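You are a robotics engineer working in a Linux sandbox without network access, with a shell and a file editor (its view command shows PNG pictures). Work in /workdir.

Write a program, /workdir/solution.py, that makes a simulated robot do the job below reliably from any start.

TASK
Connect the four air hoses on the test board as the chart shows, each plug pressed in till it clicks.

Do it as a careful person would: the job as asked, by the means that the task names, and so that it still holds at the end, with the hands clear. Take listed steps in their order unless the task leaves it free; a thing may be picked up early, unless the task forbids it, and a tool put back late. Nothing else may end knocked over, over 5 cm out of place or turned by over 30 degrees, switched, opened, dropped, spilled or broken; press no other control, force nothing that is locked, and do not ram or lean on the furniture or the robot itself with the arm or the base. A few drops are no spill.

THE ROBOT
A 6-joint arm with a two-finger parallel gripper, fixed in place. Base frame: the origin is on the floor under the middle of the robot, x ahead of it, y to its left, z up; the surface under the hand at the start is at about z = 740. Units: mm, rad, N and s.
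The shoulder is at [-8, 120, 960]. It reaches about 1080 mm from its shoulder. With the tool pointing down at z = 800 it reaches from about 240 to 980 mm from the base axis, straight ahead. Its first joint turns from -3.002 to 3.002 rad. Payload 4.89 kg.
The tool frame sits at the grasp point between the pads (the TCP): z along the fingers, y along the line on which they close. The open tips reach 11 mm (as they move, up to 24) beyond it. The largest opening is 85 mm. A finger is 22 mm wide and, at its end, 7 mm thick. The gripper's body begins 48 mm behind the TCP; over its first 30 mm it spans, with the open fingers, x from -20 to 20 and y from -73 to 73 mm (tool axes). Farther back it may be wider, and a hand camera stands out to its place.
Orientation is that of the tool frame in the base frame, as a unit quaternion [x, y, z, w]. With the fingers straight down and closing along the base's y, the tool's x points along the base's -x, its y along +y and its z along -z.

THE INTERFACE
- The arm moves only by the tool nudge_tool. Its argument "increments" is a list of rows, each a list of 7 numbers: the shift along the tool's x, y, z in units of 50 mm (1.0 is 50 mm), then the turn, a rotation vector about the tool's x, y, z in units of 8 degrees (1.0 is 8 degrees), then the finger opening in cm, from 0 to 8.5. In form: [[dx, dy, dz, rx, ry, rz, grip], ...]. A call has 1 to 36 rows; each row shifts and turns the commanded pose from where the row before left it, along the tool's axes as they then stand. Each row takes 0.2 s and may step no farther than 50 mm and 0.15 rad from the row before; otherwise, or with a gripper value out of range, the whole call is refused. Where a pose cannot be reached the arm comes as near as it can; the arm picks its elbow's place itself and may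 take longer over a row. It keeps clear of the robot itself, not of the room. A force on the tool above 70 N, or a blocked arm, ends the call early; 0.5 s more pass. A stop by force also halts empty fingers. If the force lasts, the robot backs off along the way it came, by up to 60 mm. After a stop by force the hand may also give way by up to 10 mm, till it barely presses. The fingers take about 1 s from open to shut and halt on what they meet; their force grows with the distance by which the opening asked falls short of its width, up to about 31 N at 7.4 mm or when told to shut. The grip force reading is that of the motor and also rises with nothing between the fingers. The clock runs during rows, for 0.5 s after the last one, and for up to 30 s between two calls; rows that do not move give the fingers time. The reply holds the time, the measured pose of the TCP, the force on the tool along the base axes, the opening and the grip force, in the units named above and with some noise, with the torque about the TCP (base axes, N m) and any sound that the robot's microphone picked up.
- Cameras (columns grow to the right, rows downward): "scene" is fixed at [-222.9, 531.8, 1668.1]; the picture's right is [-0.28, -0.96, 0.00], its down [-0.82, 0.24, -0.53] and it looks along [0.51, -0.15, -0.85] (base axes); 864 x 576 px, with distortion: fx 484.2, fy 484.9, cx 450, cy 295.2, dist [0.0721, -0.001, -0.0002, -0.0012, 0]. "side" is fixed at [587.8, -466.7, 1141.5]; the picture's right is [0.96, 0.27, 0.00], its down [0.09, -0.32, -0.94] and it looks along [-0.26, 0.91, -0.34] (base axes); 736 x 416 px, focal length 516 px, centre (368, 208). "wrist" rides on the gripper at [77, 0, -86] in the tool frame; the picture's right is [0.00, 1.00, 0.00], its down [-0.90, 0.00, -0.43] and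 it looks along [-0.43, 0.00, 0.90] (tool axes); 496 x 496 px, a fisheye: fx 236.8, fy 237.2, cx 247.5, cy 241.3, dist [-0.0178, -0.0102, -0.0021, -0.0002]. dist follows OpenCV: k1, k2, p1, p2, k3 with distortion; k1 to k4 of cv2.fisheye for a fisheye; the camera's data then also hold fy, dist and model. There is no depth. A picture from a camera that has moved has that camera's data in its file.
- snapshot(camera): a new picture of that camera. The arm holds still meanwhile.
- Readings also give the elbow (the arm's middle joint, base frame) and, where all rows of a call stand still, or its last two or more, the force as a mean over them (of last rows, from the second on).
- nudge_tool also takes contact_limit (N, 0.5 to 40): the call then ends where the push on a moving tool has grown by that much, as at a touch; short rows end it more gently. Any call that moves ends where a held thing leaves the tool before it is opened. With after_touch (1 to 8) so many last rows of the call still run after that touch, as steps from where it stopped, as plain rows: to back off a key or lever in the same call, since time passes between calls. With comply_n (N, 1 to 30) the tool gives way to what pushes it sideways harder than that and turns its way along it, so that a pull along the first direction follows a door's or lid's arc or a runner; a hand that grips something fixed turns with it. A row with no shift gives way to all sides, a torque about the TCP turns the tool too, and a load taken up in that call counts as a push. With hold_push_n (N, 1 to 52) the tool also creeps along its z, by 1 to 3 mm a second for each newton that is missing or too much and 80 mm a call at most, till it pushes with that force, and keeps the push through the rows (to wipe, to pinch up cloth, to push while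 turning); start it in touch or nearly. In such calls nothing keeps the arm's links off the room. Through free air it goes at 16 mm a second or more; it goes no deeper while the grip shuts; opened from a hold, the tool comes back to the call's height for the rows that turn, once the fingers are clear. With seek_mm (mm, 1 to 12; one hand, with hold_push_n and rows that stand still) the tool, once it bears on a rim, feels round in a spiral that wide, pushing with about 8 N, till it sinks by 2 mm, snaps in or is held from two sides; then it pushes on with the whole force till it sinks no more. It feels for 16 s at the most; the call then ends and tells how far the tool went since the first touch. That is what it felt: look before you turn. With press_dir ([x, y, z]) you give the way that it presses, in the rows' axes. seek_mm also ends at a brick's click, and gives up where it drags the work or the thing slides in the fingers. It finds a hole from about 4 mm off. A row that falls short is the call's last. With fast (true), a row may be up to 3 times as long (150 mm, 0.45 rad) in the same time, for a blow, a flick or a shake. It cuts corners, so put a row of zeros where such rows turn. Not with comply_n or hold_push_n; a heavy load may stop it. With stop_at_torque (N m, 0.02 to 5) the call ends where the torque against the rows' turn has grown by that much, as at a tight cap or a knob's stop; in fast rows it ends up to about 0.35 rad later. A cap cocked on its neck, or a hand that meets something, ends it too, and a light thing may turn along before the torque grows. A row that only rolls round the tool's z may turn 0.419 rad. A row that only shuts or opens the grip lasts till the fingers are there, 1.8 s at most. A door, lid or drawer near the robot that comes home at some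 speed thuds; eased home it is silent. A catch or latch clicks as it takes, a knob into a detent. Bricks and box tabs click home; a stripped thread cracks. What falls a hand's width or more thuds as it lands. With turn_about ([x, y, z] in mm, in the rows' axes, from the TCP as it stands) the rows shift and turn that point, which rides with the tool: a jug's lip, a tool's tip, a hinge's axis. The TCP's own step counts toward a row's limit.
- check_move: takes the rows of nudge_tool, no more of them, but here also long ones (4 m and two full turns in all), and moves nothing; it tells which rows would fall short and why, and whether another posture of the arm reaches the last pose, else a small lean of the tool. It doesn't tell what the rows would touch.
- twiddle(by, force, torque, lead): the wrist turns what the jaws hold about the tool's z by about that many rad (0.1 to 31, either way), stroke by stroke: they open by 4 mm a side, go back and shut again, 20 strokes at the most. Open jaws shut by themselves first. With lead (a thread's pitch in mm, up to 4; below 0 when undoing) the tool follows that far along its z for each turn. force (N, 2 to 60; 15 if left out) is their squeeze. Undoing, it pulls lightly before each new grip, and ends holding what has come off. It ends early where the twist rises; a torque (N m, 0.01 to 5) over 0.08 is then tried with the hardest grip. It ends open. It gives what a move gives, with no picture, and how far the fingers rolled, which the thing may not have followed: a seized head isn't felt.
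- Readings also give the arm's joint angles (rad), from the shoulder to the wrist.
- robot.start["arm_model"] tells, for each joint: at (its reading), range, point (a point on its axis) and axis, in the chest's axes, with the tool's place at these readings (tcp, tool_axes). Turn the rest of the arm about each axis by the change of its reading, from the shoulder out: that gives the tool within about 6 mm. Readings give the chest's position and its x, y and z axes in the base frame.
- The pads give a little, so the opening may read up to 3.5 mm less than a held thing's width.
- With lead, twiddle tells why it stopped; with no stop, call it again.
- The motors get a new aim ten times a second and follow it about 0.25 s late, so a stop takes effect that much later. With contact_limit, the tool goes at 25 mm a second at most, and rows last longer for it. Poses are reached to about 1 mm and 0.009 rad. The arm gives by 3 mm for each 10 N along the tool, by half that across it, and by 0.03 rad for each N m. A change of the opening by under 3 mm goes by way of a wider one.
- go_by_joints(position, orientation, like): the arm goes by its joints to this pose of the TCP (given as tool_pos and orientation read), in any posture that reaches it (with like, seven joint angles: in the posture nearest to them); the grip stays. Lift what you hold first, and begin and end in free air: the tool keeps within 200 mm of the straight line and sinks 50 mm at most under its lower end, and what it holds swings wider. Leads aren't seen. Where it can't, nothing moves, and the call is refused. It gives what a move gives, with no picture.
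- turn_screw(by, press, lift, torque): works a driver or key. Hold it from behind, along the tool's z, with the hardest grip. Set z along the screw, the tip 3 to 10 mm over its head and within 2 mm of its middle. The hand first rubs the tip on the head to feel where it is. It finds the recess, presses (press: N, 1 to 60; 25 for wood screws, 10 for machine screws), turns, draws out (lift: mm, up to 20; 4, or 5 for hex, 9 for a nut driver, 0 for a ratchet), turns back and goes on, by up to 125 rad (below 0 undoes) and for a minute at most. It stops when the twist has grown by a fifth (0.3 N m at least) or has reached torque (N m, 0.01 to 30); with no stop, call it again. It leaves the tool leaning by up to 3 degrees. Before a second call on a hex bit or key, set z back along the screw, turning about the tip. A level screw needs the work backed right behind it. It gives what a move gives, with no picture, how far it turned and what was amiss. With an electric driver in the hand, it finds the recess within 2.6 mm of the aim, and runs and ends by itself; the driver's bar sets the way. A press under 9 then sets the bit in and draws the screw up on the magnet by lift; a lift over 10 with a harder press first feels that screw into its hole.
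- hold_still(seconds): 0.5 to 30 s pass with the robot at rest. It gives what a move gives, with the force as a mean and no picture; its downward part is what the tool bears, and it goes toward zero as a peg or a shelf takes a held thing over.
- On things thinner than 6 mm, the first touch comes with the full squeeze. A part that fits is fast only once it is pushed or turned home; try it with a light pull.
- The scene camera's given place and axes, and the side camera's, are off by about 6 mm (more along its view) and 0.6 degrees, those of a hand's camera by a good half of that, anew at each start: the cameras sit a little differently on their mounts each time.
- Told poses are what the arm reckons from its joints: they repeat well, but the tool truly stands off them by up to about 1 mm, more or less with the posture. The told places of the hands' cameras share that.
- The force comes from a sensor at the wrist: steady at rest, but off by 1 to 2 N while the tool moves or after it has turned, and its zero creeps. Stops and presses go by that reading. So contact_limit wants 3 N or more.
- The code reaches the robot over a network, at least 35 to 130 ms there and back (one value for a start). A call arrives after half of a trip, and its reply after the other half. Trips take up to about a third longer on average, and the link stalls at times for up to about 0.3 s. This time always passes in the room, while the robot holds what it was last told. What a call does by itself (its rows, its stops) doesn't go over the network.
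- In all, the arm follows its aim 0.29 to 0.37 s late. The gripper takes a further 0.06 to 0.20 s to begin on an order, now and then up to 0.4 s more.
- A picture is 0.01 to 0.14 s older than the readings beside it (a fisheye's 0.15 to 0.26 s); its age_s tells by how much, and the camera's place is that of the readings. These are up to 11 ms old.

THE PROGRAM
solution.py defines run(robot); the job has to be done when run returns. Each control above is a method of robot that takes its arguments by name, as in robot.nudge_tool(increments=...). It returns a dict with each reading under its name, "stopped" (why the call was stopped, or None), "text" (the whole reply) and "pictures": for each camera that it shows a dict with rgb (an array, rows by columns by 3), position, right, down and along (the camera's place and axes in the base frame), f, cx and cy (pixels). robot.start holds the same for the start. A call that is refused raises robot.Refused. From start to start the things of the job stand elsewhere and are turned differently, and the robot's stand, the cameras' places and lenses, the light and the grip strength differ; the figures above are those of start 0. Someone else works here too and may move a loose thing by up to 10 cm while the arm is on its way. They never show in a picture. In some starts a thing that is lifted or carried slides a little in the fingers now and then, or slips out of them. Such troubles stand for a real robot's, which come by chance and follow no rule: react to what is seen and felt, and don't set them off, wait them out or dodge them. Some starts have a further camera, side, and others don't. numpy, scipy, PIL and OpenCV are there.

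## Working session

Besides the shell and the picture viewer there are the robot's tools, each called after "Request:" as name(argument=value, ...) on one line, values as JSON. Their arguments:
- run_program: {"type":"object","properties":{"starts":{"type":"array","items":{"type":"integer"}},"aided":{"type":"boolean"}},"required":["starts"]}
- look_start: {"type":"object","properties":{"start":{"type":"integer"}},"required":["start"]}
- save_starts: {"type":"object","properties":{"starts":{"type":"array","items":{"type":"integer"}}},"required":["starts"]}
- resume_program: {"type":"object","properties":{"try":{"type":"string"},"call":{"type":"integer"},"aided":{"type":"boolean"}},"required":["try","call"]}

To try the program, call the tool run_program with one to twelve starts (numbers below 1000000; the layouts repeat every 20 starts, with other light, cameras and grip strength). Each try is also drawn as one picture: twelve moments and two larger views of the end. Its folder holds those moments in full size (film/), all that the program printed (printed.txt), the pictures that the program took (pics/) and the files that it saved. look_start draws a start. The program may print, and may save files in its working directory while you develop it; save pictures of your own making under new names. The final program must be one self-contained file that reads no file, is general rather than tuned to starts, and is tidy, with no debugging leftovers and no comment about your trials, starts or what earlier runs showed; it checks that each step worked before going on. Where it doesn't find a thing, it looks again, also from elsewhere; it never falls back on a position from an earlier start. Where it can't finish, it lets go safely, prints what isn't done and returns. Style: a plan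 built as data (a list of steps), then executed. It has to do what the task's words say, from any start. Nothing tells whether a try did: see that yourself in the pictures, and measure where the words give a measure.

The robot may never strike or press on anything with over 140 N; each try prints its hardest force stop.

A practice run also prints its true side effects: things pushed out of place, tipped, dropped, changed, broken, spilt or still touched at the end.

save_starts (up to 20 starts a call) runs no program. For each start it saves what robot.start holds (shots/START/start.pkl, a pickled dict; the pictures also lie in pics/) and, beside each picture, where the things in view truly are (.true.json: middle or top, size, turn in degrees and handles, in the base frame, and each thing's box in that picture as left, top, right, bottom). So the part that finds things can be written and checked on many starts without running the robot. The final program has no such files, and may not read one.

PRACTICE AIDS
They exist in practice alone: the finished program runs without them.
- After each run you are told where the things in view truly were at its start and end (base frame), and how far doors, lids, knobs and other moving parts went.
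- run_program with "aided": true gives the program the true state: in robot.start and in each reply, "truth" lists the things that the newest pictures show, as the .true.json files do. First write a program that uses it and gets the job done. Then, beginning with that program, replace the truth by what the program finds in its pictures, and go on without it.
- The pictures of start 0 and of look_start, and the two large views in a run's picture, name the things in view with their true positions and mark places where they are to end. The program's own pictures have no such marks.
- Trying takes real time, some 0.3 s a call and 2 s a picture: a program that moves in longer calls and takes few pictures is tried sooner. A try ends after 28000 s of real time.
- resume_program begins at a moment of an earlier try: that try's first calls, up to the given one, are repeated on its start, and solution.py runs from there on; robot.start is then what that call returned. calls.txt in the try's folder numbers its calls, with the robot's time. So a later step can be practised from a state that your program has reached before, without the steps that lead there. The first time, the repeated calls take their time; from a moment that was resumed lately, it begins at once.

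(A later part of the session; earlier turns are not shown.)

```bash
cd /workdir && cat src/03_board.py src/04_chart.py src/05_room.py
```

```text
# ---------------------------------------------------------------- the board

PORT_HEIGHT = 53.0
VALVE_PORTS = {"A": (-90, 0), "B": (-30, 0), "C": (30, 0), "D": (90, 0)}
CYLINDER_PORTS = {"PUSH OUT": (-170, 142), "PUSH IN": (-75, 142), "CLAMP OPEN": (75, 142), "CLAMP SHUT": (170, 142)}
PORTS = {**VALVE_PORTS, **CYLINDER_PORTS}
LABEL_V = -23.5


class Placement:
    """A frame that stands on the bench."""

    def __init__(self, x, y, z, yaw):
        self.values = np.array([x, y, z, yaw], float)
        self.origin, self.R = self.values[:3], turn(yaw * UP)
        self.u, self.v = self.R[:, 0], self.R[:, 1]

    def world(self, local):
        return np.asarray(local, float) @ self.R.T + self.origin

    def local(self, world):
        return (np.asarray(world, float) - self.origin) @ self.R

    def port(self, name):
        return self.world([*PORTS[name], PORT_HEIGHT])


def best_placement(maps, xs, ys, yaws, score):
    """The best (score, x, y, yaw) of a pattern on maps seen from above.

    score gets a function that gives a map as it is found at (u, v) from every possible origin.
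    """
    step, best = xs[1] - xs[0], (-np.inf, 0.0, 0.0, 0.0)
    for yaw in yaws:
        def at(name, u, v):
            dx, dy = turn(yaw * UP)[:2, :2] @ (u, v) / step
            return cv2.warpAffine(maps[name], np.array([[1, 0, dx], [0, 1, dy]]), (len(xs), len(ys)),
                                  flags=cv2.INTER_NEAREST | cv2.WARP_INVERSE_MAP)
        total = score(at)
        if total is not None and total.max() > best[0]:
            row, column = np.unravel_index(total.argmax(), total.shape)
            best = (float(total.max()), xs[column], ys[row], yaw)
    return best


def spot_board(view, step=3.0):
    """A rough placement of the board in one view, with a score of up to 8.8."""
    xs = ys = np.arange(-1000, 1000, step)
    x, y = np.meshgrid(xs, ys)
    top = view.sample(np.stack([x, y, np.full_like(x, BENCH_Z + PORT_HEIGHT)], -1)).astype(np.float32) + 4
    r, g, b = cv2.split(top)
    red = np.clip((r / np.maximum(g, b) - 1.7) / 0.6, 0, 1)
    blue = np.clip((b / r - 1.4) / 0.5, 0, 1) * np.clip((b / g - 1.05) / 0.15, 0, 1)
    maps = dict(red=cv2.GaussianBlur(red, (0, 0), 6 / step), blue=cv2.GaussianBlur(blue, (0, 0), 6 / step),
                light=np.log(cv2.GaussianBlur(top.mean(2), (0, 0), 2.5 / step)))

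    def score(at):
        blocks = sum(at("blue" if u < 0 else "red", u, v) for u, v in CYLINDER_PORTS.values())
        if blocks.max() < 2:
            return None
        for u, _ in VALVE_PORTS.values():
            around = np.maximum.reduce([at("light", u - 17, -20), at("light", u + 17, -20), at("light", u, 0)])
            blocks += np.clip(at("light", u, LABEL_V) - around, -0.5, 1.2)
        return blocks

    total, x, y, yaw = best_placement(maps, xs, ys, np.radians(np.arange(-180, 180, 2.0)), score)
    return total, Placement(x, y, BENCH_Z, yaw)


class BoardMarks:
    """Measures the port rings and valve labels; fits the board and the camera's mount to them."""

    SCALE = 4
    MARKS = ([("valve", u, v) for u, v in VALVE_PORTS.values()]
             + [("cylinder", u, v) for u, v in CYLINDER_PORTS.values()]
             + [("label", u, LABEL_V) for u, _ in VALVE_PORTS.values()])

    def __init__(self):
        a, b = self.grid(14)
        label = (abs(a) < 10.5) & (abs(b) < 10)
        r = np.hypot(*self.grid(7.5))
        shapes = dict(label=label, valve=np.select([r < 3.9, r < 5.2], [-0.3, 1.0]),
                      cylinder=np.select([r < 3.9, r < 5.2], [-1.0, 0.2]))
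        self.templates = {kind: cv2.GaussianBlur(shape.astype(np.float32), (0, 0), 0.6 * self.SCALE)
                          for kind, shape in shapes.items()}

    def grid(self, half):
        ticks = np.arange(-round(half * self.SCALE), round(half * self.SCALE) + 1) / self.SCALE
        return np.meshgrid(ticks, ticks)

    def measure(self, view, board, reach):
        """(place on the board, pixel) of each mark that is found within reach of where it is expected."""
        found = []
        for kind, u, v in self.MARKS:
            template = self.templates[kind]
            a, b = self.grid(len(template) // 2 / self.SCALE + reach)
            patch = view.sample(board.world(np.stack([u + a, v + b, a * 0 + PORT_HEIGHT], -1)),
                                smooth=cv2.INTER_CUBIC).astype(np.float32)
            patch = patch.max(2) if kind == "cylinder" else patch.mean(2)
            if kind == "label":
                patch = cv2.morphologyEx(patch, cv2.MORPH_CLOSE, np.ones((21, 21)))
            match = cv2.matchTemplate(patch, template, cv2.TM_CCOEFF_NORMED)
            y, x = np.unravel_index(match.argmax(), match.shape)
            if match[y, x] > (0.8 if kind == "label" else 0.6) and 0 < min(x, y) and max(x, y) < len(match) - 1:
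                du = (x + peak_offset(*match[y, x - 1:x + 2]) - len(match) // 2) / self.SCALE
                dv = (y + peak_offset(*match[y - 1:y + 2, x]) - len(match) // 2) / self.SCALE
                found.append(((u, v, PORT_HEIGHT), view.project(board.world([u + du, v + dv, PORT_HEIGHT]))))
        return found

    def fit(self, views, board, mount, reach, mount_play=1.0):
        """The refined board and mount, and for each view the number of marks that agree with them."""
        seen = [self.measure(view, board, reach) for view in views]
        seen = [(view, *map(np.array, zip(*found))) if found else (view, np.zeros((0, 3)), np.zeros((0, 2)))
                for view, found in zip(views, seen)]
        play = mount_play * np.array([4, 4, 4, 0.007, 0.007, 0.007])
        start = mount if mount_play < 1 else np.zeros(6)

        def misses(x):
            for view in views:
                view.remount(x[4:])
            return [view.project(Placement(*x[:4]).world(places)) - pixels for view, places, pixels in seen]

        def residuals(x):
            return np.concatenate([miss.ravel() for miss in misses(x)]
                                  + [0.15 * (x[4:] - start) / play, [0.15 * (x[2] - BENCH_Z)]])

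        x = least_squares(residuals, np.r_[board.values, mount], loss="soft_l1", f_scale=0.3,
                          x_scale=[1, 1, 1, 0.01, 1, 1, 1, 0.01, 0.01, 0.01]).x
        return Placement(*x[:4]), x[4:], [int(np.sum(length(miss) < 0.8)) for miss in misses(x)]


# ---------------------------------------------------------------- colours and the chart

COLOURS = ("red", "green", "blue", "yellow")
CHART_SLOPE = np.radians(61)
CHART_HALF_WIDTH, CHART_HALF_DEPTH, CHART_HEIGHT = 210.0, 96.5, 265.0
CHART_DOTS = {"A": (-87, 75), "B": (-29, 75), "C": (29, 75), "D": (87, 75), "PUSH OUT": (-163, 197),
              "PUSH IN": (-72, 197), "CLAMP OPEN": (72, 197), "CLAMP SHUT": (163, 197)}


def white_of(view, board):
    """The colour cast of the camera, from the bare plate between the valves and the cylinders."""
    u, v = np.meshgrid(np.arange(-150.0, 150, 3), np.arange(45.0, 80, 3))
    white = np.median(view.sample(board.world(np.stack([u, v, u * 0 + 10], -1))).reshape(-1, 3), 0)
    return (white / white.mean()).astype(np.float32)


def tints(rgb, white):
    """For each hose colour and for brass, how surely each pixel has it. Yellow passes for brass too."""
    r, g, b = np.moveaxis(rgb.astype(np.float32) / white, -1, 0)
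    top = np.maximum(np.maximum(r, g), b) + 6
    warmth = (np.minimum(r, g) - b) / top
    return dict(red=ramp((r - np.maximum(g, b)) / top, 0.24, 0.46),
                green=ramp((g - np.maximum(r, b)) / top, 0.07, 0.25),
                blue=ramp((b - (r + g) / 2) / top, 0.12, 0.38),
                yellow=ramp(warmth, 0.23, 0.45), brass=ramp(warmth, 0.18, 0.33))


def chart_dot(port):
    side, up = CHART_DOTS[port]
    return np.array([side, up * np.cos(CHART_SLOPE) - CHART_HALF_DEPTH, up * np.sin(CHART_SLOPE)])


def read_chart(view, board, white, step=3.0):
    """Where the chart stands, and for each colour the (cylinder port, valve port) that it joins."""
    tint = tints(view.rgb, white)
    rgb = view.rgb.astype(np.float32) / white
    vivid = ramp(np.ptp(rgb, axis=2) / (rgb.max(2) + 6), 0.35, 0.6)
    us, vs = np.arange(-480, 480, step), np.arange(130, 640, step)
    u, v = np.meshgrid(us, vs)
    maps = {}
    for port in CHART_DOTS:
        flat = view.sample(board.world(np.stack([u, v, u * 0 + chart_dot(port)[2]], -1)), vivid)
        maps[port] = cv2.GaussianBlur(flat, (0, 0), 4 / step) - cv2.GaussianBlur(flat, (0, 0), 16 / step)
    _, u, v, yaw = best_placement(maps, us, vs, np.radians(np.arange(-40, 41, 1.0)),
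                                  lambda at: sum(at(port, *chart_dot(port)[:2]) for port in CHART_DOTS))
    chart = Placement(*board.world([u, v, 0]), board.values[3] + yaw)
    ports = {}
    for row in (CYLINDER_PORTS, VALVE_PORTS):
        dots = chart.world([[chart_dot(port) for port in row]])
        seen = np.array([view.sample(dots, tint[colour])[0] for colour in COLOURS])
        if seen.max(1).min() < 0.7 or len(set(seen.argmax(1))) < len(COLOURS):
            raise Trouble("the chart cannot be read")
        for colour, index in zip(COLOURS, seen.argmax(1)):
            ports[colour] = ports.get(colour, ()) + (list(row)[index],)
    return chart, ports


# ---------------------------------------------------------------- what is in the way

Plug = namedtuple("Plug", "centre nose")
Solid = namedtuple("Solid", "planes tints")


def block(frame_, u0, u1, v0, v1, top, tints_=(), slope=np.pi / 2):
    """A solid that stands on the bench; its front may slope. Each plane is (normal, offset)."""
    normals = np.array([[-1, 0, 0], [1, 0, 0], [0, -np.sin(slope), np.cos(slope)], [0, 1, 0], [0, 0, 1]]) @ frame_.R.T
    offsets = np.array([-u0, u1, -v0 * np.sin(slope), v1, top]) + normals @ frame_.origin
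    return Solid(np.column_stack([normals, offsets]).astype(np.float32), tints_)


def board_solids(board):
    solids = [block(board, -200, 200, -48, 180, 10), block(board, -125, 125, -27, 22, 33),
              block(board, -147, -125, -12, 8, 30, ("yellow", "blue"))]
    solids += [block(board, u - 22, u + 22, -35, 15, PORT_HEIGHT) for u, _ in VALVE_PORTS.values()]
    solids += [block(board, u - 13, u + 13, 124, 160, PORT_HEIGHT, ("blue" if u < 0 else "red",))
               for u, _ in CYLINDER_PORTS.values()]
    for side, colour in ((-1, "blue"), (1, "red")):
        solids += [block(board, side * 122 - 48, side * 122 + 48, 128, 156, 45, (colour,)),
                   block(board, side * 42 - 21, side * 42 + 21, 135, 149, 38, ("yellow",))]
    return solids


def plug_solid(plug, bench_z):
    """A loose plug as an obstacle."""
    reach = length(plug.nose[:2])
    return block(Placement(*plug.centre[:2], bench_z, bearing(plug.nose)), -7 - 14 * reach, 7 + 20 * reach, -8, 8,
                 plug.centre[2] - bench_z + 7 + 14 * abs(plug.nose[2]))


def pad_tip(opening):
    """How far the finger tips reach beyond the TCP."""
    return 24.3 - 13.3 * (opening / 85) ** 2.4


def pad_points(opening):
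    """Points on the edges of the two finger pads, in the tool frame."""
    tip = pad_tip(opening)
    outline = [(x, z) for x in (-11, 11) for z in (tip, tip - 8, tip - 17, tip - 27, tip - 37)] + [(-4, tip), (4, tip)]
    return np.array([(x, side * y, z) for x, z in outline for side in (-1, 1) for y in (opening / 2, opening / 2 + 7)])


def hand_spheres(opening):
    """Spheres (x, y, z, radius) that fill the hand behind the pads, with its camera, in the tool frame."""
    half, back = opening / 2, pad_tip(opening) - 24.3
    finger = [(x, half + y, z + back, radius) for y, z, radius, xs in
              ((11, -17, 9, (-5, 5)), (17, -27, 10, (-5, 5)), (2, -32, 10, (-9, 9))) for x in xs]
    knuckle = np.array([54 + 0.2 * half, -64 + 0.1 * half])
    finger += [(x, *knuckle, 11) for x in (-9, 9)] + [(x, *(knuckle + (half + 17, -27 + back)) / 2, 10) for x in (-6, 6)]
    finger += [(0, 16, -62, 21), (0, 34, -76, 21), (82, 6, -98, 13), (88, 6, -92, 9), (90, 6, -107, 13),
               (-45, 10, -90, 13), (-45, 10, -110, 13)]
    body = [(0, 0, z, 39) for z in (-105, -130, -155, -180, -205)] + [(50, 0, -112, 12), (68, 0, -108, 14)]
    return np.array([(x, side * y, z, radius) for x, y, z, radius in finger for side in (-1, 1)] + body, float)


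class Room:
    """What stands on the bench: for keeping the arm clear, and for knowing what a picture cannot show."""

    def __init__(self, board, chart, kin):
        self.board, self.chart, self.kin = board, chart, kin
        self.fixed = board_solids(board)
        self.seated = {}
        self.loose = {}

    @property
    def solids(self):
        chart = block(self.chart, -CHART_HALF_WIDTH, CHART_HALF_WIDTH, -CHART_HALF_DEPTH, CHART_HALF_DEPTH,
                      CHART_HEIGHT, COLOURS, CHART_SLOPE)
        return [chart] + self.fixed + [block(self.board, u - 8, u + 8, v - 8, v + 8, PORT_HEIGHT + 37, (colour, "yellow"))
                                       for (u, v), colour in ((PORTS[port], c) for port, c in self.seated.items())]

    def gap(self, points, extra=()):
        """How far each point is from the bench and from all that stands on it."""
        points = np.asarray(points, np.float32)
        gap = points[..., 2] - self.board.origin[2]
        for solid in self.solids + list(extra):
            beyond = points @ solid.planes[:, :3].T - solid.planes[:, 3]
            gap = np.minimum(gap, length(np.maximum(beyond, 0)) + np.minimum(beyond.max(-1), 0))
        return gap

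    def support(self, point):
        """The height of what is under a point."""
        heights = self.board.origin[2] + np.arange(0.5, 100)
        column = np.column_stack([np.tile(point[:2], (len(heights), 1)), heights])
        return heights[min(np.sum(self.gap(column) < 0), len(heights) - 1)] - 0.5

    def depths(self, eye, rays, grow=2.0):
        """For each solid, how far along each ray it is met; infinite where it isn't."""
        for solid in self.solids:
            pace = rays @ solid.planes[:, :3].T
            with np.errstate(divide="ignore", invalid="ignore"):
                reach = (solid.planes[:, 3] + grow - solid.planes[:, :3] @ eye).astype(np.float32) / pace
                floor = np.where(rays[..., 2] < 0, (self.board.origin[2] - eye[2]) / rays[..., 2], np.inf)
            enter = np.maximum(np.where(pace < 0, reach, 0).max(-1), 0)
            leave = np.minimum(np.where(pace >= 0, reach, np.inf).min(-1), floor)
            yield solid, np.where(enter < leave, enter, np.inf)
```

```bash
cd /workdir && cat src/06_plugs.py src/07_planner.py
```

```text
# ---------------------------------------------------------------- seeing plugs

BODY_HALF, BODY_FLAT, NOSE_TIP, GRIP_BEHIND = 13.0, 7.0, 26.5, 6.0
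PLUG_PARTS = np.array([(0, BODY_HALF, 7.6), (19.75, 6.75, 3.5), (-17, 4, 5.4), (-26, 5, 2.0)])


class Sight:
    """What a hand view shows of each colour, and where it shows nothing of use."""

    def __init__(self, view, white, room):
        self.view, self.rays, self.tint = view, view.rays(), tints(view.rgb, white)
        self.clear = self.rays @ view.R[:, 2] > np.cos(1.05)
        spheres = np.vstack([hand_spheres(view.opening), np.insert(pad_points(view.opening), 3, 4.0, axis=1)])
        self.hand = np.zeros_like(self.clear)
        for centre, radius in zip(spheres[:, :3] @ view.tool.R.T + view.tool.p - view.p, spheres[:, 3]):
            if length(centre) > 45:
                self.hand |= self.rays @ unit(centre).astype(np.float32) > np.cos(radius / length(centre))
        self.depth = np.full(self.clear.shape, np.inf)
        self.decoy = {colour: np.zeros_like(self.clear) for colour in COLOURS}
        for solid, depth in room.depths(view.p, self.rays):
            self.depth = np.minimum(self.depth, depth)
            for colour in solid.tints:
                self.decoy[colour] |= np.isfinite(depth)

    def girth(self, colour):
        """For each pixel, how many pixels it lies inside a patch of this colour."""
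        patch = (self.tint[colour] > 0.5) & self.clear & ~self.decoy[colour]
        return cv2.distanceTransform(patch.astype(np.uint8), cv2.DIST_L2, 5)


class Glimpse:
    """The pixels of a sight that lie around a place, to be compared with a plug there."""

    def __init__(self, sight, colour, place, radius=38.0, held=False):
        self.eye, self.colour = sight.view.p, colour
        distance = length(place - self.eye)
        near = (sight.rays @ unit(place - self.eye).astype(np.float32) > np.cos(radius / distance)) & sight.clear
        if not held:
            near &= ~sight.hand & (sight.depth > distance - 20)
        self.pixel = distance / sight.view.focal[0]
        self.rays = sight.rays[near].astype(float)
        self.seen = np.array([sight.tint[colour][near], sight.tint["brass"][near]])
        self.sure = ~np.array([sight.decoy[colour][near], sight.decoy["yellow"][near]])

    def outside(self, plug):
        """How far each ray passes outside of the body, nose, cap and tail; and its slant to the plug's axis."""
        eye = self.eye - plug.centre
        cos = self.rays @ plug.nose
        sin = np.sqrt(1.0001 - cos * cos)
        side = np.abs(self.rays @ np.cross(plug.nose, eye)) / sin
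        along = (eye @ plug.nose - cos * (self.rays @ eye)) / sin
        middle, half, radius = PLUG_PARTS.T[:, :, None]
        bulge = np.sqrt(np.maximum(radius ** 2 - side ** 2, 0)) * np.abs(cos)
        return np.maximum(side - radius, np.abs(along - middle * sin) - half * sin - bulge), cos

    def expect(self, plug, blur=0.0):
        """How much of each pixel the plug's colour and its brass would fill."""
        outside, cos = self.outside(plug)
        body, nose, cap, tail = ramp(-outside / (1.5 * self.pixel + blur), -0.5, 0.5)
        toward = cos < 0
        brass = np.where(toward, np.maximum(nose, cap * (1 - body)), np.maximum(nose * (1 - body), cap * (1 - tail)))
        whole = np.maximum.reduce([body, nose, cap, tail])
        if self.colour == "yellow":
            return np.array([whole - 0.4 * nose * (1 - body), whole])
        return np.array([whole - brass, brass])

    def misfit(self, plug, blur=0.0):
        """Colour that the plug leaves unexplained counts only where nothing else of that colour stands."""
        miss = self.expect(plug, blur) - self.seen
        return (np.where(self.sure, miss, np.maximum(miss, 0)) * [[1.0], [0.7]]).ravel()

    def evidence(self, plug):
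        """(seen, visible) areas in mm2 of the body's colour, the nose's brass and colour beside the body."""
        (body, nose, cap, tail), _ = self.outside(plug)
        rest = np.minimum.reduce([nose, cap, tail])
        zones = [((body < -0.7) & (rest > 0) & self.sure[0], self.seen[0]),
                 ((nose < -0.5) & (body > 0) & self.sure[1], self.seen[1]),
                 ((body > 2) & (body < 6) & (rest > 2) & self.sure[0], self.seen[0])]
        return np.array([(seen[zone].sum(), zone.sum()) for zone, seen in zones]) * self.pixel ** 2


def fit_plug(glimpses, plug, strain):
    """The pose near the given one that suits the glimpses best; strain(plug) tells how unlikely a pose is."""
    for blur in (3.0, 0.0):
        start, axes = plug, frame(plug.nose, UP + 0.01)

        def moved(x):
            return Plug(start.centre + x[:3], unit(start.nose + axes[:, :2] @ x[3:] / 20))

        def residuals(x):
            return np.concatenate([glimpse.misfit(moved(x), blur) for glimpse in glimpses] + [strain(moved(x)), 0.02 * x])

        plug = moved(least_squares(residuals, np.zeros(5), method="lm", xtol=1e-3, ftol=1e-4, max_nfev=120).x)
    return plug


def likeness(glimpses, plug):
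    """From 0 to 1: whether the glimpses show a plug in this pose."""
    seen, visible = sum(glimpse.evidence(plug) for glimpse in glimpses).T
    body, nose, beside = seen / np.maximum(visible, [120, 20, 100])
    return float(ramp(body, 0.45, 0.85) * ramp(nose, 0.1, 0.55) * ramp(-beside, -0.5, -0.15))


def plug_spots(sights, colour, room, count):
    """Places where the sights agree on a patch of this colour that is about as thick as a plug."""
    girths = [sight.girth(colour) for sight in sights]
    bench_z = room.board.origin[2]
    heights = bench_z + np.arange(BODY_FLAT, 72, 2.5)
    columns = []
    for sight, girth in zip(sights, girths):
        peaks = (girth > 1.9) & (girth >= ndimage.maximum_filter(girth, 5)) & (sight.rays[..., 2] < -0.3)
        rays = sight.rays[peaks]
        columns.append(sight.view.p + rays[:, None] * ((heights - sight.view.p[2]) / rays[:, 2:])[..., None])
    points = np.concatenate(columns)
    if not len(points):
        return []
    votes, voters = 0, 0.3
    for sight, girth in zip(sights, girths):
        view, distance = sight.view, length(points - sight.view.p)
        usable = view.sample(points, (sight.clear & ~sight.hand & ~sight.decoy[colour]).astype(np.float32)) > 0.5
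        usable &= view.sample(points, np.minimum(sight.depth, 9e3).astype(np.float32)) > distance - 20
        radius = view.sample(points, girth) * distance / view.focal[0]
        votes, voters = votes + usable * ramp(radius, 2.5, 6.5) * ramp(-radius, -13, -10), voters + usable
    gap = room.gap(points)
    u, v, _ = np.moveaxis(room.board.local(points), -1, 0)
    score = votes / voters - 0.01 * np.abs(gap - BODY_FLAT) - (gap < 3) - (np.abs(u) > 640) - (np.abs(v - 50) > 350)
    best, spots = score.argmax(1), []
    for row in np.argsort(-score.max(1)):
        point = points[row, best[row]]
        if score[row].max() > 0.3 and len(spots) < count and all(length(point - spot) > 14 for spot in spots):
            spots.append(point)
    return spots


def plug_at(sights, colour, spot, room):
    """(likeness, plug) for the best plug pose around a spot."""
    glimpses = [Glimpse(sight, colour, spot) for sight in sights]
    glimpses = sorted((g for g in glimpses if len(g.rays) * g.pixel ** 2 > 1200), key=lambda g: g.pixel)[:4]
    if not glimpses:
        return 0.0, None
    noses = [heading(a) for a in np.arange(20) * np.pi / 10]
    noses += [unit(heading(a) + z * UP) for a in np.arange(8) * np.pi / 4 for z in (-1.2, 0.8)]
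    trials = sorted((Plug(spot + shift * nose, nose) for nose in noses for shift in (-5, 5)),
                    key=lambda plug: sum(np.sum(g.misfit(plug, 3.0) ** 2) for g in glimpses[:2]))
    first = trials[0]
    second = next(plug for plug in trials if plug.nose @ first.nose < 0.3)
    rest_z = room.support(spot) + BODY_FLAT
    fits = [fit_plug(glimpses, plug, lambda trial: [0.3 * (trial.centre[2] - rest_z), 4 * trial.nose[2]])
            for plug in (first, second)]
    plug = min(fits, key=lambda plug: sum(np.sum(g.misfit(plug) ** 2) for g in glimpses))
    return likeness(glimpses, plug), plug


def find_plugs(sights, colour, room, count=6):
    """(likeness, plug) of the loose plugs of this colour that the sights show, the surest first."""
    found = []
    for spot in plug_spots(sights, colour, room, count):
        if all(length(spot - plug.centre) > 20 for _, plug in found):
            score, plug = plug_at(sights, colour, spot, room)
            if score > 0.3 and all(length(plug.centre - other.centre) > 12 for _, other in found):
                found.append((score, plug))
    return sorted(found, key=lambda entry: -entry[0])


def held_plug(sight, colour, held):
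    """(how much of its body is seen, its pose in the tool frame) for the plug that was taken as held."""
    tool = sight.view.tool
    start = Plug(tool.p + tool.R @ held.centre, tool.R @ held.nose)
    glimpse = Glimpse(sight, colour, start.centre, held=True)
    axes = np.column_stack([tool.R[:, 1], np.cross(start.nose, tool.R[:, 1]), start.nose])

    def strain(trial):
        slide = (trial.centre - start.centre - GRIP_BEHIND * (trial.nose - start.nose)) @ axes
        return np.r_[slide * [3, 2.5, 0.2], (trial.nose @ axes)[:2] * [30, 14]]

    plug = fit_plug([glimpse], start, strain)
    seen, visible = glimpse.evidence(plug)[0]
    return seen / max(visible, 1), Plug((plug.centre - tool.p) @ tool.R, plug.nose @ tool.R)


# ---------------------------------------------------------------- choosing poses

Grasp = namedtuple("Grasp", "pose held opening cost")

TIP_OVER_PORT = 4.0
LEANS = np.radians([40, 45, 50, 55, 60])


def grasp_pose(plug, lean, skew=0.0, roll=0.0, higher=0.0):
    """The tool pose that takes a plug from behind, leaning over its hose, and the plug as it is then held."""
    down = turn(roll * plug.nose) @ unit(across(-UP - 0.01, plug.nose))
    ahead = turn(skew * down) @ plug.nose
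    cos, sin, tip = np.cos(lean), np.sin(lean), pad_tip(16)
    R = frame(cos * down + sin * ahead, cos * ahead - sin * down)
    nose, below = np.array([cos, 0, sin]), np.array([-sin, 0, cos])
    depth = 11 * abs(sin) + tip * cos - (BODY_FLAT - 1 - higher)
    along = 11 * cos + tip * sin + TIP_OVER_PORT - BODY_HALF if lean > 0.6 else tip * sin
    held = Plug(depth * below + along * nose, nose)
    return Pose(plug.centre - R @ held.centre, R), held


def seat_pose(held, port, facing):
    """The tool pose in which a held plug sits home in a port, with the fingers pointing toward facing."""
    R = frame(-UP, facing) @ frame(held.nose, UP).T
    return Pose(port + BODY_HALF * UP - R @ held.centre, R)


def backed(pose, distance):
    return shifted(pose, -distance * pose.R[:, 2])


def placed(points, poses):
    """Points of the tool frame at each of the poses."""
    return np.array([points @ pose.R.T + pose.p for pose in poses])


class Planner:
    """Judges tool poses by how clear the arm stays and how freely its joints can move."""

    def __init__(self, room, kin):
        self.room, self.kin = room, kin

    def margins(self, poses, opening, extra=()):
        """For each pose, the gap around the hand and the arm, and how awkward the posture is (inf: impossible)."""
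        joints, at = self.kin.solve(np.array([pose.p for pose in poses]), np.array([pose.R for pose in poses]))
        spheres = hand_spheres(opening)
        hand = self.room.gap(placed(spheres[:, :3], poses), extra) - spheres[:, 3]
        forearm = at["knuckle"] + (self.kin.elbow_side - self.kin.wrist_side) * at["side"]
        links = np.stack([at["wrist"], at["knuckle"], (at["wrist"] + at["knuckle"]) / 2, forearm,
                          (forearm + at["knuckle"]) / 2, 0.75 * forearm + 0.25 * at["elbow"]], 1)
        arm = self.room.gap(np.nan_to_num(links)) - np.array([68, 68, 50, 68, 55, 55])
        spare = np.minimum(joints - self.kin.limits[:, 0], self.kin.limits[:, 1] - joints).min(1)
        spare = np.minimum.reduce([spare, np.sin(joints[:, 4]) - 0.2, joints[:, 2] - 0.3])
        out = np.sum((at["knuckle"] - self.kin.base) * np.cross(at["side"], UP), -1)
        out = out + 0.4 * np.maximum(at["knuckle"][:, 2] - self.kin.base[2] - 60, 0)
        awkward = 2 * ramp(-spare, -0.35, -0.05) + 3 * ramp(-out, -260, -170)
        return np.minimum(hand.min(1), arm.min(1)), np.where((spare > 0.05) & (out > 165), awkward, np.inf)

    def costs(self, courses, opening, extra=()):
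        """A cost for each course of poses (all of one length): infinite where it can't be done."""
        gap, awkward = self.margins(sum(courses, []), opening, extra)
        gap, awkward = gap.reshape(len(courses), -1).min(1), awkward.reshape(len(courses), -1).max(1)
        return np.where(gap > 1, 4 * ramp(-gap, -14, 0) ** 2 + awkward, np.inf)

    def pad_gaps(self, poses, opening, extra=()):
        return self.room.gap(placed(pad_points(opening), poses), extra).min(1)

    def grasps(self, plug, leans, neighbours):
        """The ways to take a plug, with their costs."""
        extra = [plug_solid(other, self.room.board.origin[2]) for other in neighbours]
        rolls = [0.0] if abs(plug.nose[2]) < 0.4 else np.arange(-5, 7) * np.pi / 6
        ways = list(itertools.product(leans, (0, -0.14, 0.14, -0.28, 0.28), rolls, (0.0, 1.5)))
        poses, helds = zip(*(grasp_pose(plug, *way) for way in ways))
        found = []
        for opening in (34.0, 25.0):
            costs = self.costs([[shifted(pose, rise * UP) for rise in (0, 25, 60, 110)] for pose in poses], opening, extra)
            pads = np.minimum.reduce([self.pad_gaps([shifted(pose, rise * UP) for pose in poses], width, extra)
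                                      for width, rise in ((opening, 0), (opening, 12), (17, 0))])
            around = self.pad_gaps([shifted(pose, 3 * UP) for pose in poses], opening + 3, extra)
            for (_, skew, _, higher), pose, held, cost, pad, near in zip(ways, poses, helds, costs, pads, around):
                if pad > -0.3 and np.isfinite(cost) and 16 + 34 * abs(skew) < opening - 3:
                    cost += 16 * skew ** 2 + higher + (34 - opening) / 12 + ramp(-near, -3, 0)
                    found.append(Grasp(pose, held, opening, cost))
        return sorted(found, key=lambda grasp: grasp.cost)

    def facings(self, held, port, trail):
        """(cost, direction) for the ways to stand over a port; the hose should not have to pass the hand."""
        ways = [heading(angle) for angle in np.arange(36) * np.pi / 18]
        seats = [seat_pose(held, port, way) for way in ways]
        costs = self.costs([[seat, shifted(seat, 45 * UP), backed(seat, 35), shifted(backed(seat, 35), 70 * UP)]
                            for seat in seats], 28)
        costs += [0.9 * angle_between(way, trail) ** 2 for way in ways]
        return sorted(((cost, way) for cost, way in zip(costs, ways) if np.isfinite(cost)), key=lambda way: way[0])

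    def route(self, arm, goal, lowest=0.0):
        """Waypoints to the goal, over the lowest height at which the arm keeps well clear."""
        best, bench_z = (-np.inf, None), self.room.board.origin[2]
        for height in (0, 130, 190, 250, 320, 400):
            ends = [Pose(np.r_[end.p[:2], max(end.p[2], bench_z + height, bench_z + lowest)], end.R) for end in (arm.aim, goal)]
            gap, awkward = self.margins([ends[0]] + self.kin.between(*ends, step=25, swivel=0.1), arm.grip)
            score = min(gap.min(), 25) - 100 * np.isinf(awkward[1:]).any()
            if score > best[0]:
                best = (score, ends + [goal])
        if best[0] < 0:
            raise Trouble("there is no free way for the arm")
        return best[1]
```

```bash
cd /workdir && cat dev/e7.py dev/log.py dev/lib.py dev/mont.py dev/seat.py; ls runs
```

```text
def run(robot):
    robot=Logged(robot); arm=Arm(robot); np.set_printoptions(precision=1,suppress=True,linewidth=200)
    score,board=max((spot_board(View(p)) for p in robot.start['pictures'].values()),key=lambda x:x[0])
    arm.move(Pose(np.r_[arm.aim.p[:2],max(arm.aim.p[2],1060)],arm.aim.R))
    marks=BoardMarks()
    def look(local,dist,yaw,lean,tag):
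        robot.tag=tag
        arm.move(arm.gaze(board.world(local),dist,turn(UP*yaw)@board.v,lean),rest=2); arm.aim=arm.pose
        return arm.picture()
    arm.move(shifted(arm.gaze(board.world([0,40,53]),300,board.v),UP*80))
    views=[look([0,40,53],300,0,0,'top')]
    score,board=spot_board(views[0])
    board,arm.mount,n=marks.fit(views,board,arm.mount,12)
    for args in [([-150,40,0],330,1.3,0,'left'),([-330,20,0],330,0,0,'farleft'),([-40,70,53],230,-0.6,0.5,'tilt'),([0,280,130],330,0,0.8,'chart'),([40,70,53],230,0.6,0.5,'tilt'),([150,40,0],330,-1.3,0,'right'),([330,20,0],330,0,0,'farright')]:
        views.append(look(*args))
        board,arm.mount,n=marks.fit(views,board,arm.mount,7)
    board,arm.mount,n=marks.fit(views,board,arm.mount,2.5); print(n,board.values,'robot',board.local(arm.kin.base))
    pickle.dump((board.values,arm.mount,tuple(arm.camera)),open('cal.pkl','wb'))
    white=white_of(views[0],board); chart,ports=read_chart(views[4],board,white)
    room=Room(board,chart,arm.kin); plan=Planner(room,arm.kin); U,V=board.u,board.v
    sights=[Sight(views[i],white,room) for i in (0,1,2,6,7)]
    for c in COLOURS: room.loose[c]=[p for _,p in find_plugs(sights,c,room)[:2]]; print(c,[board.local(p.centre) for p in room.loose[c]])
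    def go(goal,lowest=0,**k):
        ok=arm.move(*plan.route(arm,goal,lowest),rest=2,**k); arm.aim=arm.pose
        if not ok: print('  SHORT',arm.pose.p-goal.p,arm.reply['text'][:200])
    def see(target,dist,facing,lean,tag):
        opts=[arm.gaze(target,dist,turn(UP*y)@facing,lean) for y in (0,.4,-.4,.8,-.8,1.2,-1.2)]
        cost=plan.costs([[o] for o in opts],85)+np.array([0,.3,.3,.7,.7,1.2,1.2])
        go(opts[int(cost.argmin())],lowest=170); robot.tag=tag
        return Sight(arm.picture(),white,room)
    def snap(tag,cams=('scene',)):
        robot.tag=tag
        for c in cams:
            if c=='wrist': arm.picture()
            elif c in robot.start['pictures']: robot.snapshot(camera=c)
    def truth(c):
        return [(board.local(t['centre']).round(0).tolist(),t['yaw']+45,t['tilt']) for t in robot.truth or [] if t['name']==c+' plug']
    def connect(c,port,other,lay):
        first=other not in room.seated; P=board.port(port); print('==',c,port,'t',arm.reply['clock'])
        arm.grip=85
        guess=np.mean([p.centre for p in room.loose[c]],0)
        s=see(guess,320,V,0,'find')
        for cc in COLOURS:
            if cc==c or len(room.loose[cc])==2:
                f=[p for _,p in find_plugs([s],cc,room)[:2]]
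                if len(f)==2 or cc==c: room.loose[cc]=f
        if not room.loose[c]:
            s=see(board.world([0,40,0]),330,V,0,'find'); room.loose[c]=[p for _,p in find_plugs([s],c,room)[:2]]
        print('  found',[(board.local(p.centre),round(np.degrees(bearing(p.nose@board.R)))) for p in room.loose[c]],truth(c))
        def options(plug):
            others=[p for ps in room.loose.values() for p in ps if length(p.centre-plug.centre)>10]
            if first: trail=(board.world(lay) if lay else plug.centre)-P
            else: trail=unit(board.port(other)-P)+0.5*unit(P-plug.centre)
            trail[2]=0; out=[]
            gs=plan.grasps(plug,LEANS,others)
            for a in LEANS:
                g=next((g for g in gs if abs(g.held.nose[2]-np.sin(a))<1e-3),None)
                if g:
                    out+=[(g.cost+cost+abs(a-0.87)*2,g,h,plug) for cost,h in plan.facings(g.held,P,trail)[:3]]
            return sorted(out,key=lambda o:o[0])
        _,g,h,plug=min((o for p in room.loose[c] for o in options(p)[:1]),key=lambda o:o[0]+length(o[3].centre-P)/200)
        side=np.cross(UP,plug.nose)*[1,1,0]
        ss=[see(plug.centre,190,unit(plug.nose*[1,1,0]*0.0+k*side),0.6,'near') for k in (1,-1)]
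        sc,plug=plug_at(ss,c,plug.centre,room)
        rest=room.support(plug.centre)+7; print('  near',round(sc,2),board.local(plug.centre),'pitch',round(np.degrees(np.arcsin(plug.nose[2])),1))
        if abs(plug.centre[2]-rest)<2 and abs(plug.nose[2])<0.09: plug=Plug(np.r_[plug.centre[:2],rest],unit(plug.nose*[1,1,0]))
        for cost,g,h,_ in options(plug):
            seat=seat_pose(g.held,P,h)
            if arm.can_reach(shifted(g.pose,150*UP),g.pose,shifted(g.pose,150*UP),shifted(seat,120*UP),seat): break
            print('  unreachable',cost,round(np.degrees(bearing(h@board.R))))
        print('  cost',round(cost,1),round(g.cost,1),'lean',round(np.degrees(np.arcsin(g.held.nose[2]))),'skew',round(np.degrees(np.arcsin(g.pose.R[:,1]@plug.nose))),'open',g.opening,'h',round(np.degrees(bearing(h@board.R))))
        arm.grip=g.opening
        go(shifted(g.pose,25*UP),lowest=150); arm.settle(shifted(g.pose,12*UP)); snap('pre',('wrist',))
        ok=arm.move(g.pose,contact_limit=5,rest=1); print('  at',ok,arm.pose.p-g.pose.p)
        arm.set_grip(0); snap('shut',('wrist',)); print('  opening',arm.opening)
        arm.move(shifted(g.pose,90*UP),step=25)
        if first and lay:
            S=board.world(lay); top=Pose(np.r_[g.pose.p[:2]-plug.nose[:2]*60,740+430],frame(-UP,plug.nose))
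            arm.move(top,step=25,swivel=0.1,rest=1); snap('hang')
            R=frame(-UP,-h); H=530 if (S-plug.centre)@U*np.sign(lay[0])>300 else 440
            arm.move(Pose(np.r_[top.p[:2],740+H],top.R),Pose(S-60*h+H*UP,R),step=25,swivel=0.1,rest=3); snap('hang')
            arm.move(Pose(S-60*h+385*UP,R),step=20); 
            mid=Pose((S-60*h+385*UP)*0.4+0.6*(seat.p+UP*150),R)
            arm.move(mid,shifted(seat,UP*70),step=20,swivel=0.08,rest=1)
            room.loose[c]=[Plug(S,U)]
        else:
            go(shifted(seat,UP*60),lowest=170,step=25,swivel=0.1)
            room.loose[c]=[p for p in room.loose[c] if length(p.centre-plug.centre)>10]
        arm.settle(shifted(seat,UP*19)); snap('hover',('wrist',)); print('  hover',arm.pose.p-seat.p,arm.opening,truth(c),PORTS[port])
        f0=arm.force; arm.heard=''
        ok=arm.move(shifted(seat,UP*6),contact_limit=6,rest=1); print('  in',ok,arm.pose.p-seat.p,arm.force-f0)
        if not ok and (arm.pose.p-seat.p)[2]>9:
            snap('rim',('wrist',))
            arm.take(robot.nudge_tool(increments=[[0,0,0,0,0,0,0]]*3,hold_push_n=22,seek_mm=5,press_dir=[float(x) for x in -UP@arm.pose.R]))
            print('  seek',arm.reply['text'][:400],arm.pose.p-seat.p); arm.aim=arm.pose
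        if 'snap' not in arm.heard:
            arm.move(shifted(arm.aim,UP*(seat.p[2]-12-arm.aim.p[2])),contact_limit=26); print('  push',arm.pose.p-seat.p,arm.force-f0,arm.heard)
        if 'snap' not in arm.heard: snap('fail',('wrist','scene','side')); raise Trouble('no click')
        arm.move(shifted(arm.aim,UP*(seat.p[2]+2.5-arm.aim.p[2])),rest=3); print('  pull',arm.pose.p-seat.p,arm.force-f0)
        arm.move(shifted(arm.aim,-UP*2.5)); arm.set_grip(28); room.seated[port]=c
        arm.move(backed(arm.aim,35),shifted(backed(arm.aim,35),UP*120),step=25,rest=1); snap('done',('scene','side'))
    for c,a,b,lay in STRATEGY(robot):
        connect(c,a,b,lay); connect(c,b,a,None)
        arm.grip=85; see(board.world([0,40,0]),380,V,0,'over')
def STRATEGY(robot):
    if robot.start['tool_pos'][0]>300:
        return [('green','CLAMP OPEN','D',None),('yellow','PUSH OUT','B',None),('red','CLAMP SHUT','C',(330,20,0)),('blue','PUSH IN','A',(-320,20,0))]
    return [('green','CLAMP OPEN','D',(300,0,0)),('yellow','PUSH OUT','B',None),('red','C','CLAMP SHUT',None),('blue','PUSH IN','A',(-320,20,0))]
# ---- development logging
import pickle, time
class Logged:
    def __init__(s, robot):
        s._r=robot; s.start=robot.start; s.Refused=robot.Refused; s.n=0; s.tag=''; s.last=robot.start; s.calls=0; s.t0=time.time()
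    def __getattr__(s, name):
        f=getattr(s._r,name)
        def call(**kw):
            rep=f(**kw)
            if name!='check_move': s.calls+=1
            if name=='snapshot':
                s.n+=1; cam=kw['camera']
                pickle.dump(dict(pic=dict(rep['pictures'][cam]),p=np.array(s.last['tool_pos']),R=Rotation.from_quat(s.last['orientation']).as_matrix(),opening=s.last['opening'],truth=rep.get('truth'),call=s.calls,tag=s.tag),open(f's{s.n:03d}_{cam}_{s.tag}.pkl','wb'))
                s.truth=rep.get('truth')
            elif name!='check_move':
                s.last=rep
                if rep['stopped'] or rep.get('heard'): print(f'   [{s.calls}] t={rep["clock"]}',name,(rep['stopped'] or '')[:70],rep.get('heard'),rep['tool_pos'],rep['contact_force'])
            return rep
        return call
import glob,pickle,sys,time
src=''.join(open(f).read() for f in sorted(glob.glob('/workdir/src/0*.py')))
exec(compile(src,'/workdir/v/all.py','exec')); open('/workdir/v/all.py','w').write(src)
CAM=Pose(np.array([76.8,0,-86.2]),Rotation.from_matrix([[0.0,-0.9026,-0.4305],[1.0,0,0],[0,-0.4305,0.9026]]).as_matrix())
np.set_printoptions(precision=2,suppress=True,linewidth=170)
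def load(d,pat='*wrist*'):
    try: b,m=pickle.load(open(d+'/cal.pkl','rb'))[:2]
    except Exception: b,m=[0,0,740,0],np.zeros(6)
    out=[]; cam=CAM
    try: cam=Pose(*pickle.load(open(d+'/cal.pkl','rb'))[2])
    except Exception: pass
    for f in sorted(glob.glob(d+'/s'+pat+'.pkl')):
        x=pickle.load(open(f,'rb'))
        c=HandView(x['pic'],x['p'],x.get('opening',85),cam,m) if 'wrist' in f else View(x['pic']); c.x=x; c.name=f; out.append(c)
    return Placement(*b),out
def save(n,rgb): cv2.imwrite(n,np.ascontiguousarray(rgb[...,::-1]))
def tile(ims,cols):
    ims=list(ims)
    while len(ims)%cols: ims.append(ims[0]*0)
    return np.vstack([np.hstack(ims[i:i+cols]) for i in range(0,len(ims),cols)])
def truth_plugs(vs):
    T={}
    for v in vs:
        for t in v.x['truth'] or []:
            if 'plug' in t['name'] and t['name'].split()[0] in COLOURS:
                n=turn(UP*np.radians(t['yaw']))@[0,-1,0]
                T[t['name'],tuple(t['centre'])]=(t['name'].split()[0],Plug(np.array(t['centre'])-3*n,n),t['tilt'])
    return list(T.values())
def crop(s,c,place,plug=None,half=45,Z=3):
    v=s.view; x,y=v.project(place).round().astype(int)
    def cut(im): 
        im=np.pad(im,((half,half),(half,half),(0,0)))[max(y,0):max(y,0)+2*half,max(x,0):max(x,0)+2*half]
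        return cv2.resize(np.ascontiguousarray(im),(2*half*Z,2*half*Z),interpolation=cv2.INTER_CUBIC)
    a=cut(v.rgb); m=cut((np.dstack([s.tint['brass'],s.tint[c],(s.hand|s.decoy[c])*0.6])*255).astype(np.uint8))
    if plug is not None:
        for im in (a,m):
            for mid,h,r in PLUG_PARTS[:3]:
                side=unit(np.cross(plug.nose,plug.centre-v.p))
                P=[plug.centre+plug.nose*(mid+i*h)+j*r*side for i,j in ((-1,-1),(-1,1),(1,1),(1,-1))]
                cv2.polylines(im,[np.int32(((v.project(np.array(P))-(x-half,y-half)+.5)*Z-.5)*16)],True,(255,0,255),1,cv2.LINE_AA,4)
    return np.vstack([a,m])
import sys,glob,pickle,cv2,numpy as np
# mont.py rundir out cols size pattern...
d,out,cols,h=sys.argv[1],sys.argv[2],int(sys.argv[3]),int(sys.argv[4])
ims=[]
for pat in sys.argv[5:]:
    for f in sorted(glob.glob(d+'/'+pat)):
        im=pickle.load(open(f,'rb'))['pic']['rgb'][...,::-1] if f.endswith('pkl') else cv2.imread(f)
        im=cv2.resize(np.ascontiguousarray(im),None,fx=h/im.shape[0],fy=h/im.shape[0],interpolation=cv2.INTER_AREA if h<im.shape[0] else cv2.INTER_CUBIC)
        cv2.putText(im,f.split('/')[-1][:-4],(3,14),0,0.5,(0,255,255),1); ims.append(im)
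w=max(i.shape[1] for i in ims)
ims=[np.pad(i,((0,h-i.shape[0]),(0,w-i.shape[1]),(0,0))) for i in ims]
while len(ims)%cols: ims.append(ims[0]*0)
cv2.imwrite(out,np.vstack([np.hstack(ims[i:i+cols]) for i in range(0,len(ims),cols)]))
exec(open('dev/lib.py').read())
d=sys.argv[1]; b=Placement(*pickle.load(open(d+'/cal.pkl','rb'))[0]); last={}
for f in sorted(glob.glob(d+'/s*.pkl')):
    x=pickle.load(open(f,'rb')); s=''
    for t in x['truth'] or []:
        if 'plug' in t['name']:
            l=b.local(t['centre'])
            for p,uv in PORTS.items():
                if length(l[:2]-uv)<4 and l[2]<75 and last.get(p)!=t['centre'][2]: last[p]=t['centre'][2]; s+=' %s %d(t%d)'%(p[-4:],t['centre'][2],t['tilt'])
    if s: print(f.split('/')[-1][:-4],s,end=' ;')
print()
002_start12
003_start0
004_start0
005_start0
006_start0
007_start1
007_start12
007_start14
007_start16
007_start19
007_start3
007_start5
007_start6
007_start8
007_start9
008_start0
009_start0
009_start1
009_start12
009_start5
010_start0
```

View /workdir/start0/pics/000_scene.png

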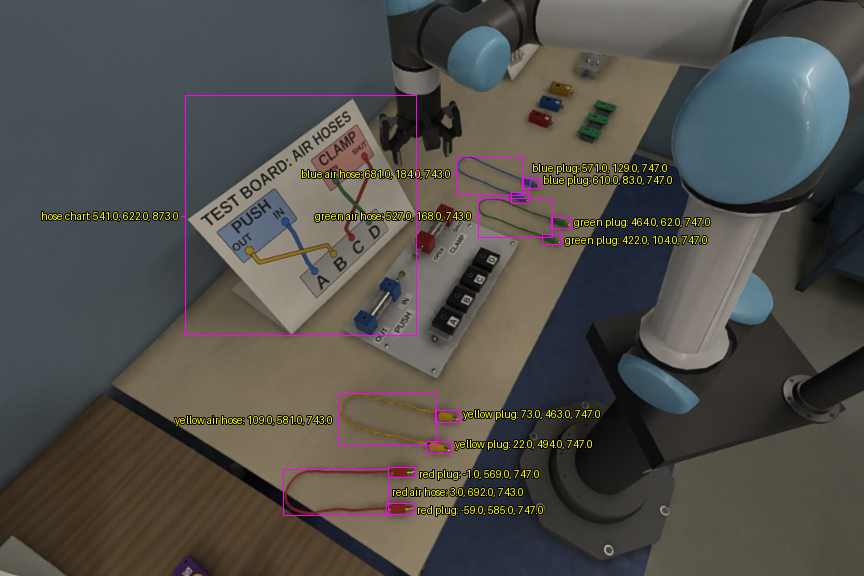

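```bash
cd /workdir && ls runs/009_start1 | head -100 | tr '\n' ' '; echo; ls runs/009_start1/film; cat runs/009_start1/printed.txt | head -120; cat dev/e8.py; cat runs/010_start0/printed.txt | head -80
```

```text
cal.pkl calls.txt film film.png pics printed.txt s001_wrist_top.pkl s002_wrist_left.pkl s003_wrist_farleft.pkl s004_wrist_tilt.pkl s005_wrist_chart.pkl s006_wrist_tilt.pkl s007_wrist_right.pkl s008_wrist_farright.pkl s009_wrist_find.pkl s010_wrist_near.pkl s011_wrist_near.pkl s012_wrist_pre.pkl s013_wrist_shut.pkl s014_scene_hang.pkl s015_scene_hang.pkl s016_wrist_hover.pkl s017_wrist_rim.pkl s018_scene_done.pkl s019_side_done.pkl s020_wrist_find.pkl solution.py 
00_0s.png
01_12s.png
02_24s.png
03_40s.png
04_54s.png
05_66s.png
06_74s.png
07_81s.png
08_87s.png
09_100s.png
10_107s.png
11_113s.png
[10, 9, 8, 11, 4, 11, 9, 6] [325.1 283.1 739.4  -0.8] robot [  13.  -387.7  220.4]
red [array([-436.4,  -12.8,    7.7]), array([-379.4,    4.8,    7.4])]
green [array([214.7, -87.3,   6.5]), array([270.2, -64.3,   6.6])]
blue [array([357.2, -82.1,   6.7]), array([411.3, -56.4,   6.8])]
yellow [array([-278.6, -118.3,    5.8]), array([-218.8, -121.7,    5.9])]
== green CLAMP OPEN t 32.1
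  found [(array([214.8, -87.8,   9.5]), -68), (array([269.6, -64.3,   8.9]), -67)] [([216.0, -90.0, 8.0], 23.0, 90), ([272.0, -67.0, 8.0], 23.0, 90)]
  near 1.0 [214.8 -87.4   7.2] pitch -0.8
  cost 0.0 0.0 lean 50 skew 0 open 34.0 h -35
  at True [-0.1 -0.3  0.1]
  opening 16.1
  hover [ 0.3 -0.4 19.2] 16.1 [([75.0, 143.0, 84.0], 225.0, 4), ([110.0, -68.0, 9.0], -11.0, 82)] (75, 142)
   [46] t=94.1 nudge_tool stopped in row 2: the force on the tool changed by as much as was aske None [475.7, 347.4, 833.3] [0.2, -0.3, 1.2]
  in False [ 0.3 -0.6 11.4] [ 1.9 -3.4  4.1]
   [48] t=100.2 nudge_tool stopped in row 3: it sank and bears again, or is held from two sides;  snap [475.8, 348.0, 819.4] [0.6, 0.6, 1.7]
  seek clock: 100.2
tool_pos: [475.8, 348.0, 819.4]
orientation: [0.596, 0.708, -0.248, 0.286]
contact_force: [0.6, 0.6, 1.7]
mean force: [-0.25, 0.28, 8.72]
wrist_torque: [-0.11, 0.03, -0.04]
opening: 15.6
gripper_force: 34.7
joint angles: [0.716, 0.637, 0.0, 1.67, 1.827, 2.208, 2.276]
elbow: [246.0, 171.0, 1302.0]
joints allow a turn about the tool's z of: [0.698, -5.236]
the tool went since the first  [ 0.4 -0.  -2.5]
  pull [ 0.2 -0.3  0.1] [ 2.8 -1.7 -7.5]
== green D t 106.5
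  found [(array([106.7, -65.7,   4.5]), -119)] [([76.0, 142.0, 66.0], 223.0, 1), ([109.0, -68.0, 10.0], -18.0, 83)]
Traceback (most recent call last):
  File "solution.py", line 985, in run
    connect(c,a,b,lay); connect(c,b,a,None)
                        ~~~~~~~^^^^^^^^^^^^
  File "solution.py", line 943, in connect
    _,g,h,plug=min((o for p in room.loose[c] for o in options(p)[:1]),key=lambda o:o[0]+length(o[3].centre-P)/200)
               ~~~^^^^^^^^^^^^^^^^^^^^^^^^^^^^^^^^^^^^^^^^^^^^^^^^^^^^^^^^^^^^^^^^^^^^^^^^^^^^^^^^^^^^^^^^^^^^^^^^
ValueError: min() iterable argument is empty
def run(robot):
    np.set_printoptions(precision=1,suppress=True,linewidth=200)
    st=pickle.load(open('/workdir/shots/0/start.pkl','rb')); now=robot.start
    print(list(now))
    robot=Logged(robot); robot.start=st; arm=Arm(robot); arm.grip=0; arm.wait(); arm.aim=arm.pose
    H=arm.aim; h=unit(H.R[:,2]*[1,1,0]); s=np.cross(UP,h); z0=H.p[2]-19
    def tz():
        robot.snapshot(camera='wrist'); return [(t['centre'][2],t['tilt']) for t in robot.truth if t['name']=='green plug' and t['centre'][2]>780]
    def at(z,d=0*UP): return Pose(np.r_[(H.p+d)[:2],z0+z],H.R)
    for d in (4.5*h,3.2*h,2.4*h,1.6*h,-1.6*h,-2.4*h,-3.2*h,2.4*s):
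        arm.move(at(17,d)); arm.settle(at(17,d)); arm.wait(); f0=arm.force; p0=arm.pose.p
        arm.move(at(10.5,d),step=1.5,rest=3); e=arm.pose.p-H.p
        print('poke %.1f %.1f'%((p0-H.p)@h,(p0-H.p)@s),'z %.1f'%(arm.pose.p[2]-z0),'h %.1f s %.1f'%(e@h,e@s),'F',np.array([h,s,UP])@(arm.force-f0),arm.opening)
        arm.move(at(17,d))
    arm.move(at(17)); arm.settle(at(17)); arm.wait(); f0=arm.force; out=''
    for z in np.arange(12,-10,-1.5):
        arm.heard=''; arm.move(at(z),rest=3); out+=' %.1f:%.1f%s'%(arm.pose.p[2]-z0,(arm.force-f0)[2],arm.heard.strip())
    print('in',out,tz(),arm.opening); out=''
    for z in np.arange(-4,18,1.5):
        arm.heard=''; arm.move(at(z),rest=3); out+=' %.1f:%.1f%s%s'%(arm.pose.p[2]-z0,(arm.force-f0)[2],arm.heard.strip(),tz()[0][0])
    print('out',out,arm.opening); out=''
    for z in np.arange(12,-10,-1.5):
        arm.heard=''; arm.move(at(z),rest=3); out+=' %.1f:%.1f%s'%(arm.pose.p[2]-z0,(arm.force-f0)[2],arm.heard.strip())
    print('in',out,tz(),arm.opening)
['stopped', 'text', 'clock', 'tool_pos', 'orientation', 'contact_force', 'wrist_torque', 'opening', 'gripper_force', 'joint angles', 'elbow', "joints allow a turn about the tool's z of", 'chest position', 'chest axes', 'truth', 'pictures', 'arm_model']
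poke 4.6 -0.5 z 12.1 h 4.4 s -0.0 F [0.2 0.2 5.1] 15.6
poke 3.2 0.5 z 11.1 h 3.0 s 0.3 F [-0.7  0.8  1.2] 15.6
poke 2.7 -1.0 z 11.0 h 2.7 s -0.8 F [-0.9  0.8  1. ] 15.6
poke 0.8 -0.3 z 10.0 h 1.3 s -0.0 F [0.4 0.3 1.1] 15.6
poke -1.8 0.7 z 12.1 h -2.2 s 0.8 F [ 0.8 -0.4  6. ] 15.6
poke -2.5 -0.1 z 12.1 h -2.7 s -0.1 F [ 0.  -0.6  5.9] 15.6
poke -2.6 0.0 z 12.0 h -3.5 s 0.3 F [ 0.5 -0.1  3.3] 15.6
poke 0.2 2.5 z 12.1 h 0.1 s 2.5 F [0.4 0.  5.1] 15.6
   [79] t=181.2 nudge_tool  snap [478.9, 419.1, 821.1] [0.5, -7.1, 8.9]
in  12.7:0.1 10.9:0.4 9.3:2.2 8.5:3.8 6.8:4.0 5.7:3.7 5.0:6.2 4.2:8.9 3.7:10.5 3.1:13.1 0.9:10.8 -0.8:12.1snap -0.9:16.4 -1.0:19.4 -1.3:24.3 [(803.0, 3)] 15.3
   [102] t=202.7 nudge_tool  pop [478.8, 418.9, 831.4] [3.9, -5.1, -4.1]
out  -1.2:12.0803.0 -1.2:6.3803.0 -1.1:3.5803.0 -1.1:-2.2803.0 -1.0:-6.3803.0 0.4:-10.1804.0 1.9:-10.3806.0 5.7:-4.0809.0 7.1:-3.2811.0 9.5:-1.3pop813.0 10.4:-0.5814.0 12.4:-0.1816.0 14.4:-0.3818.0 15.2:-0.2819.0 17.3:-0.1821.0 15.3
   [125] t=229.8 nudge_tool  snap [479.0, 419.2, 820.6] [0.1, -6.9, 7.8]
in  11.7:-0.2 10.8:-0.3 9.1:1.5 8.2:3.4 7.7:4.6 5.4:4.2 4.8:6.1 4.4:7.8 3.6:10.0 3.1:11.8 1.0:10.8 -1.3:10.8snap -1.5:13.3 -1.6:19.1 -1.6:21.6 [(803.0, 2)] 14.3
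```

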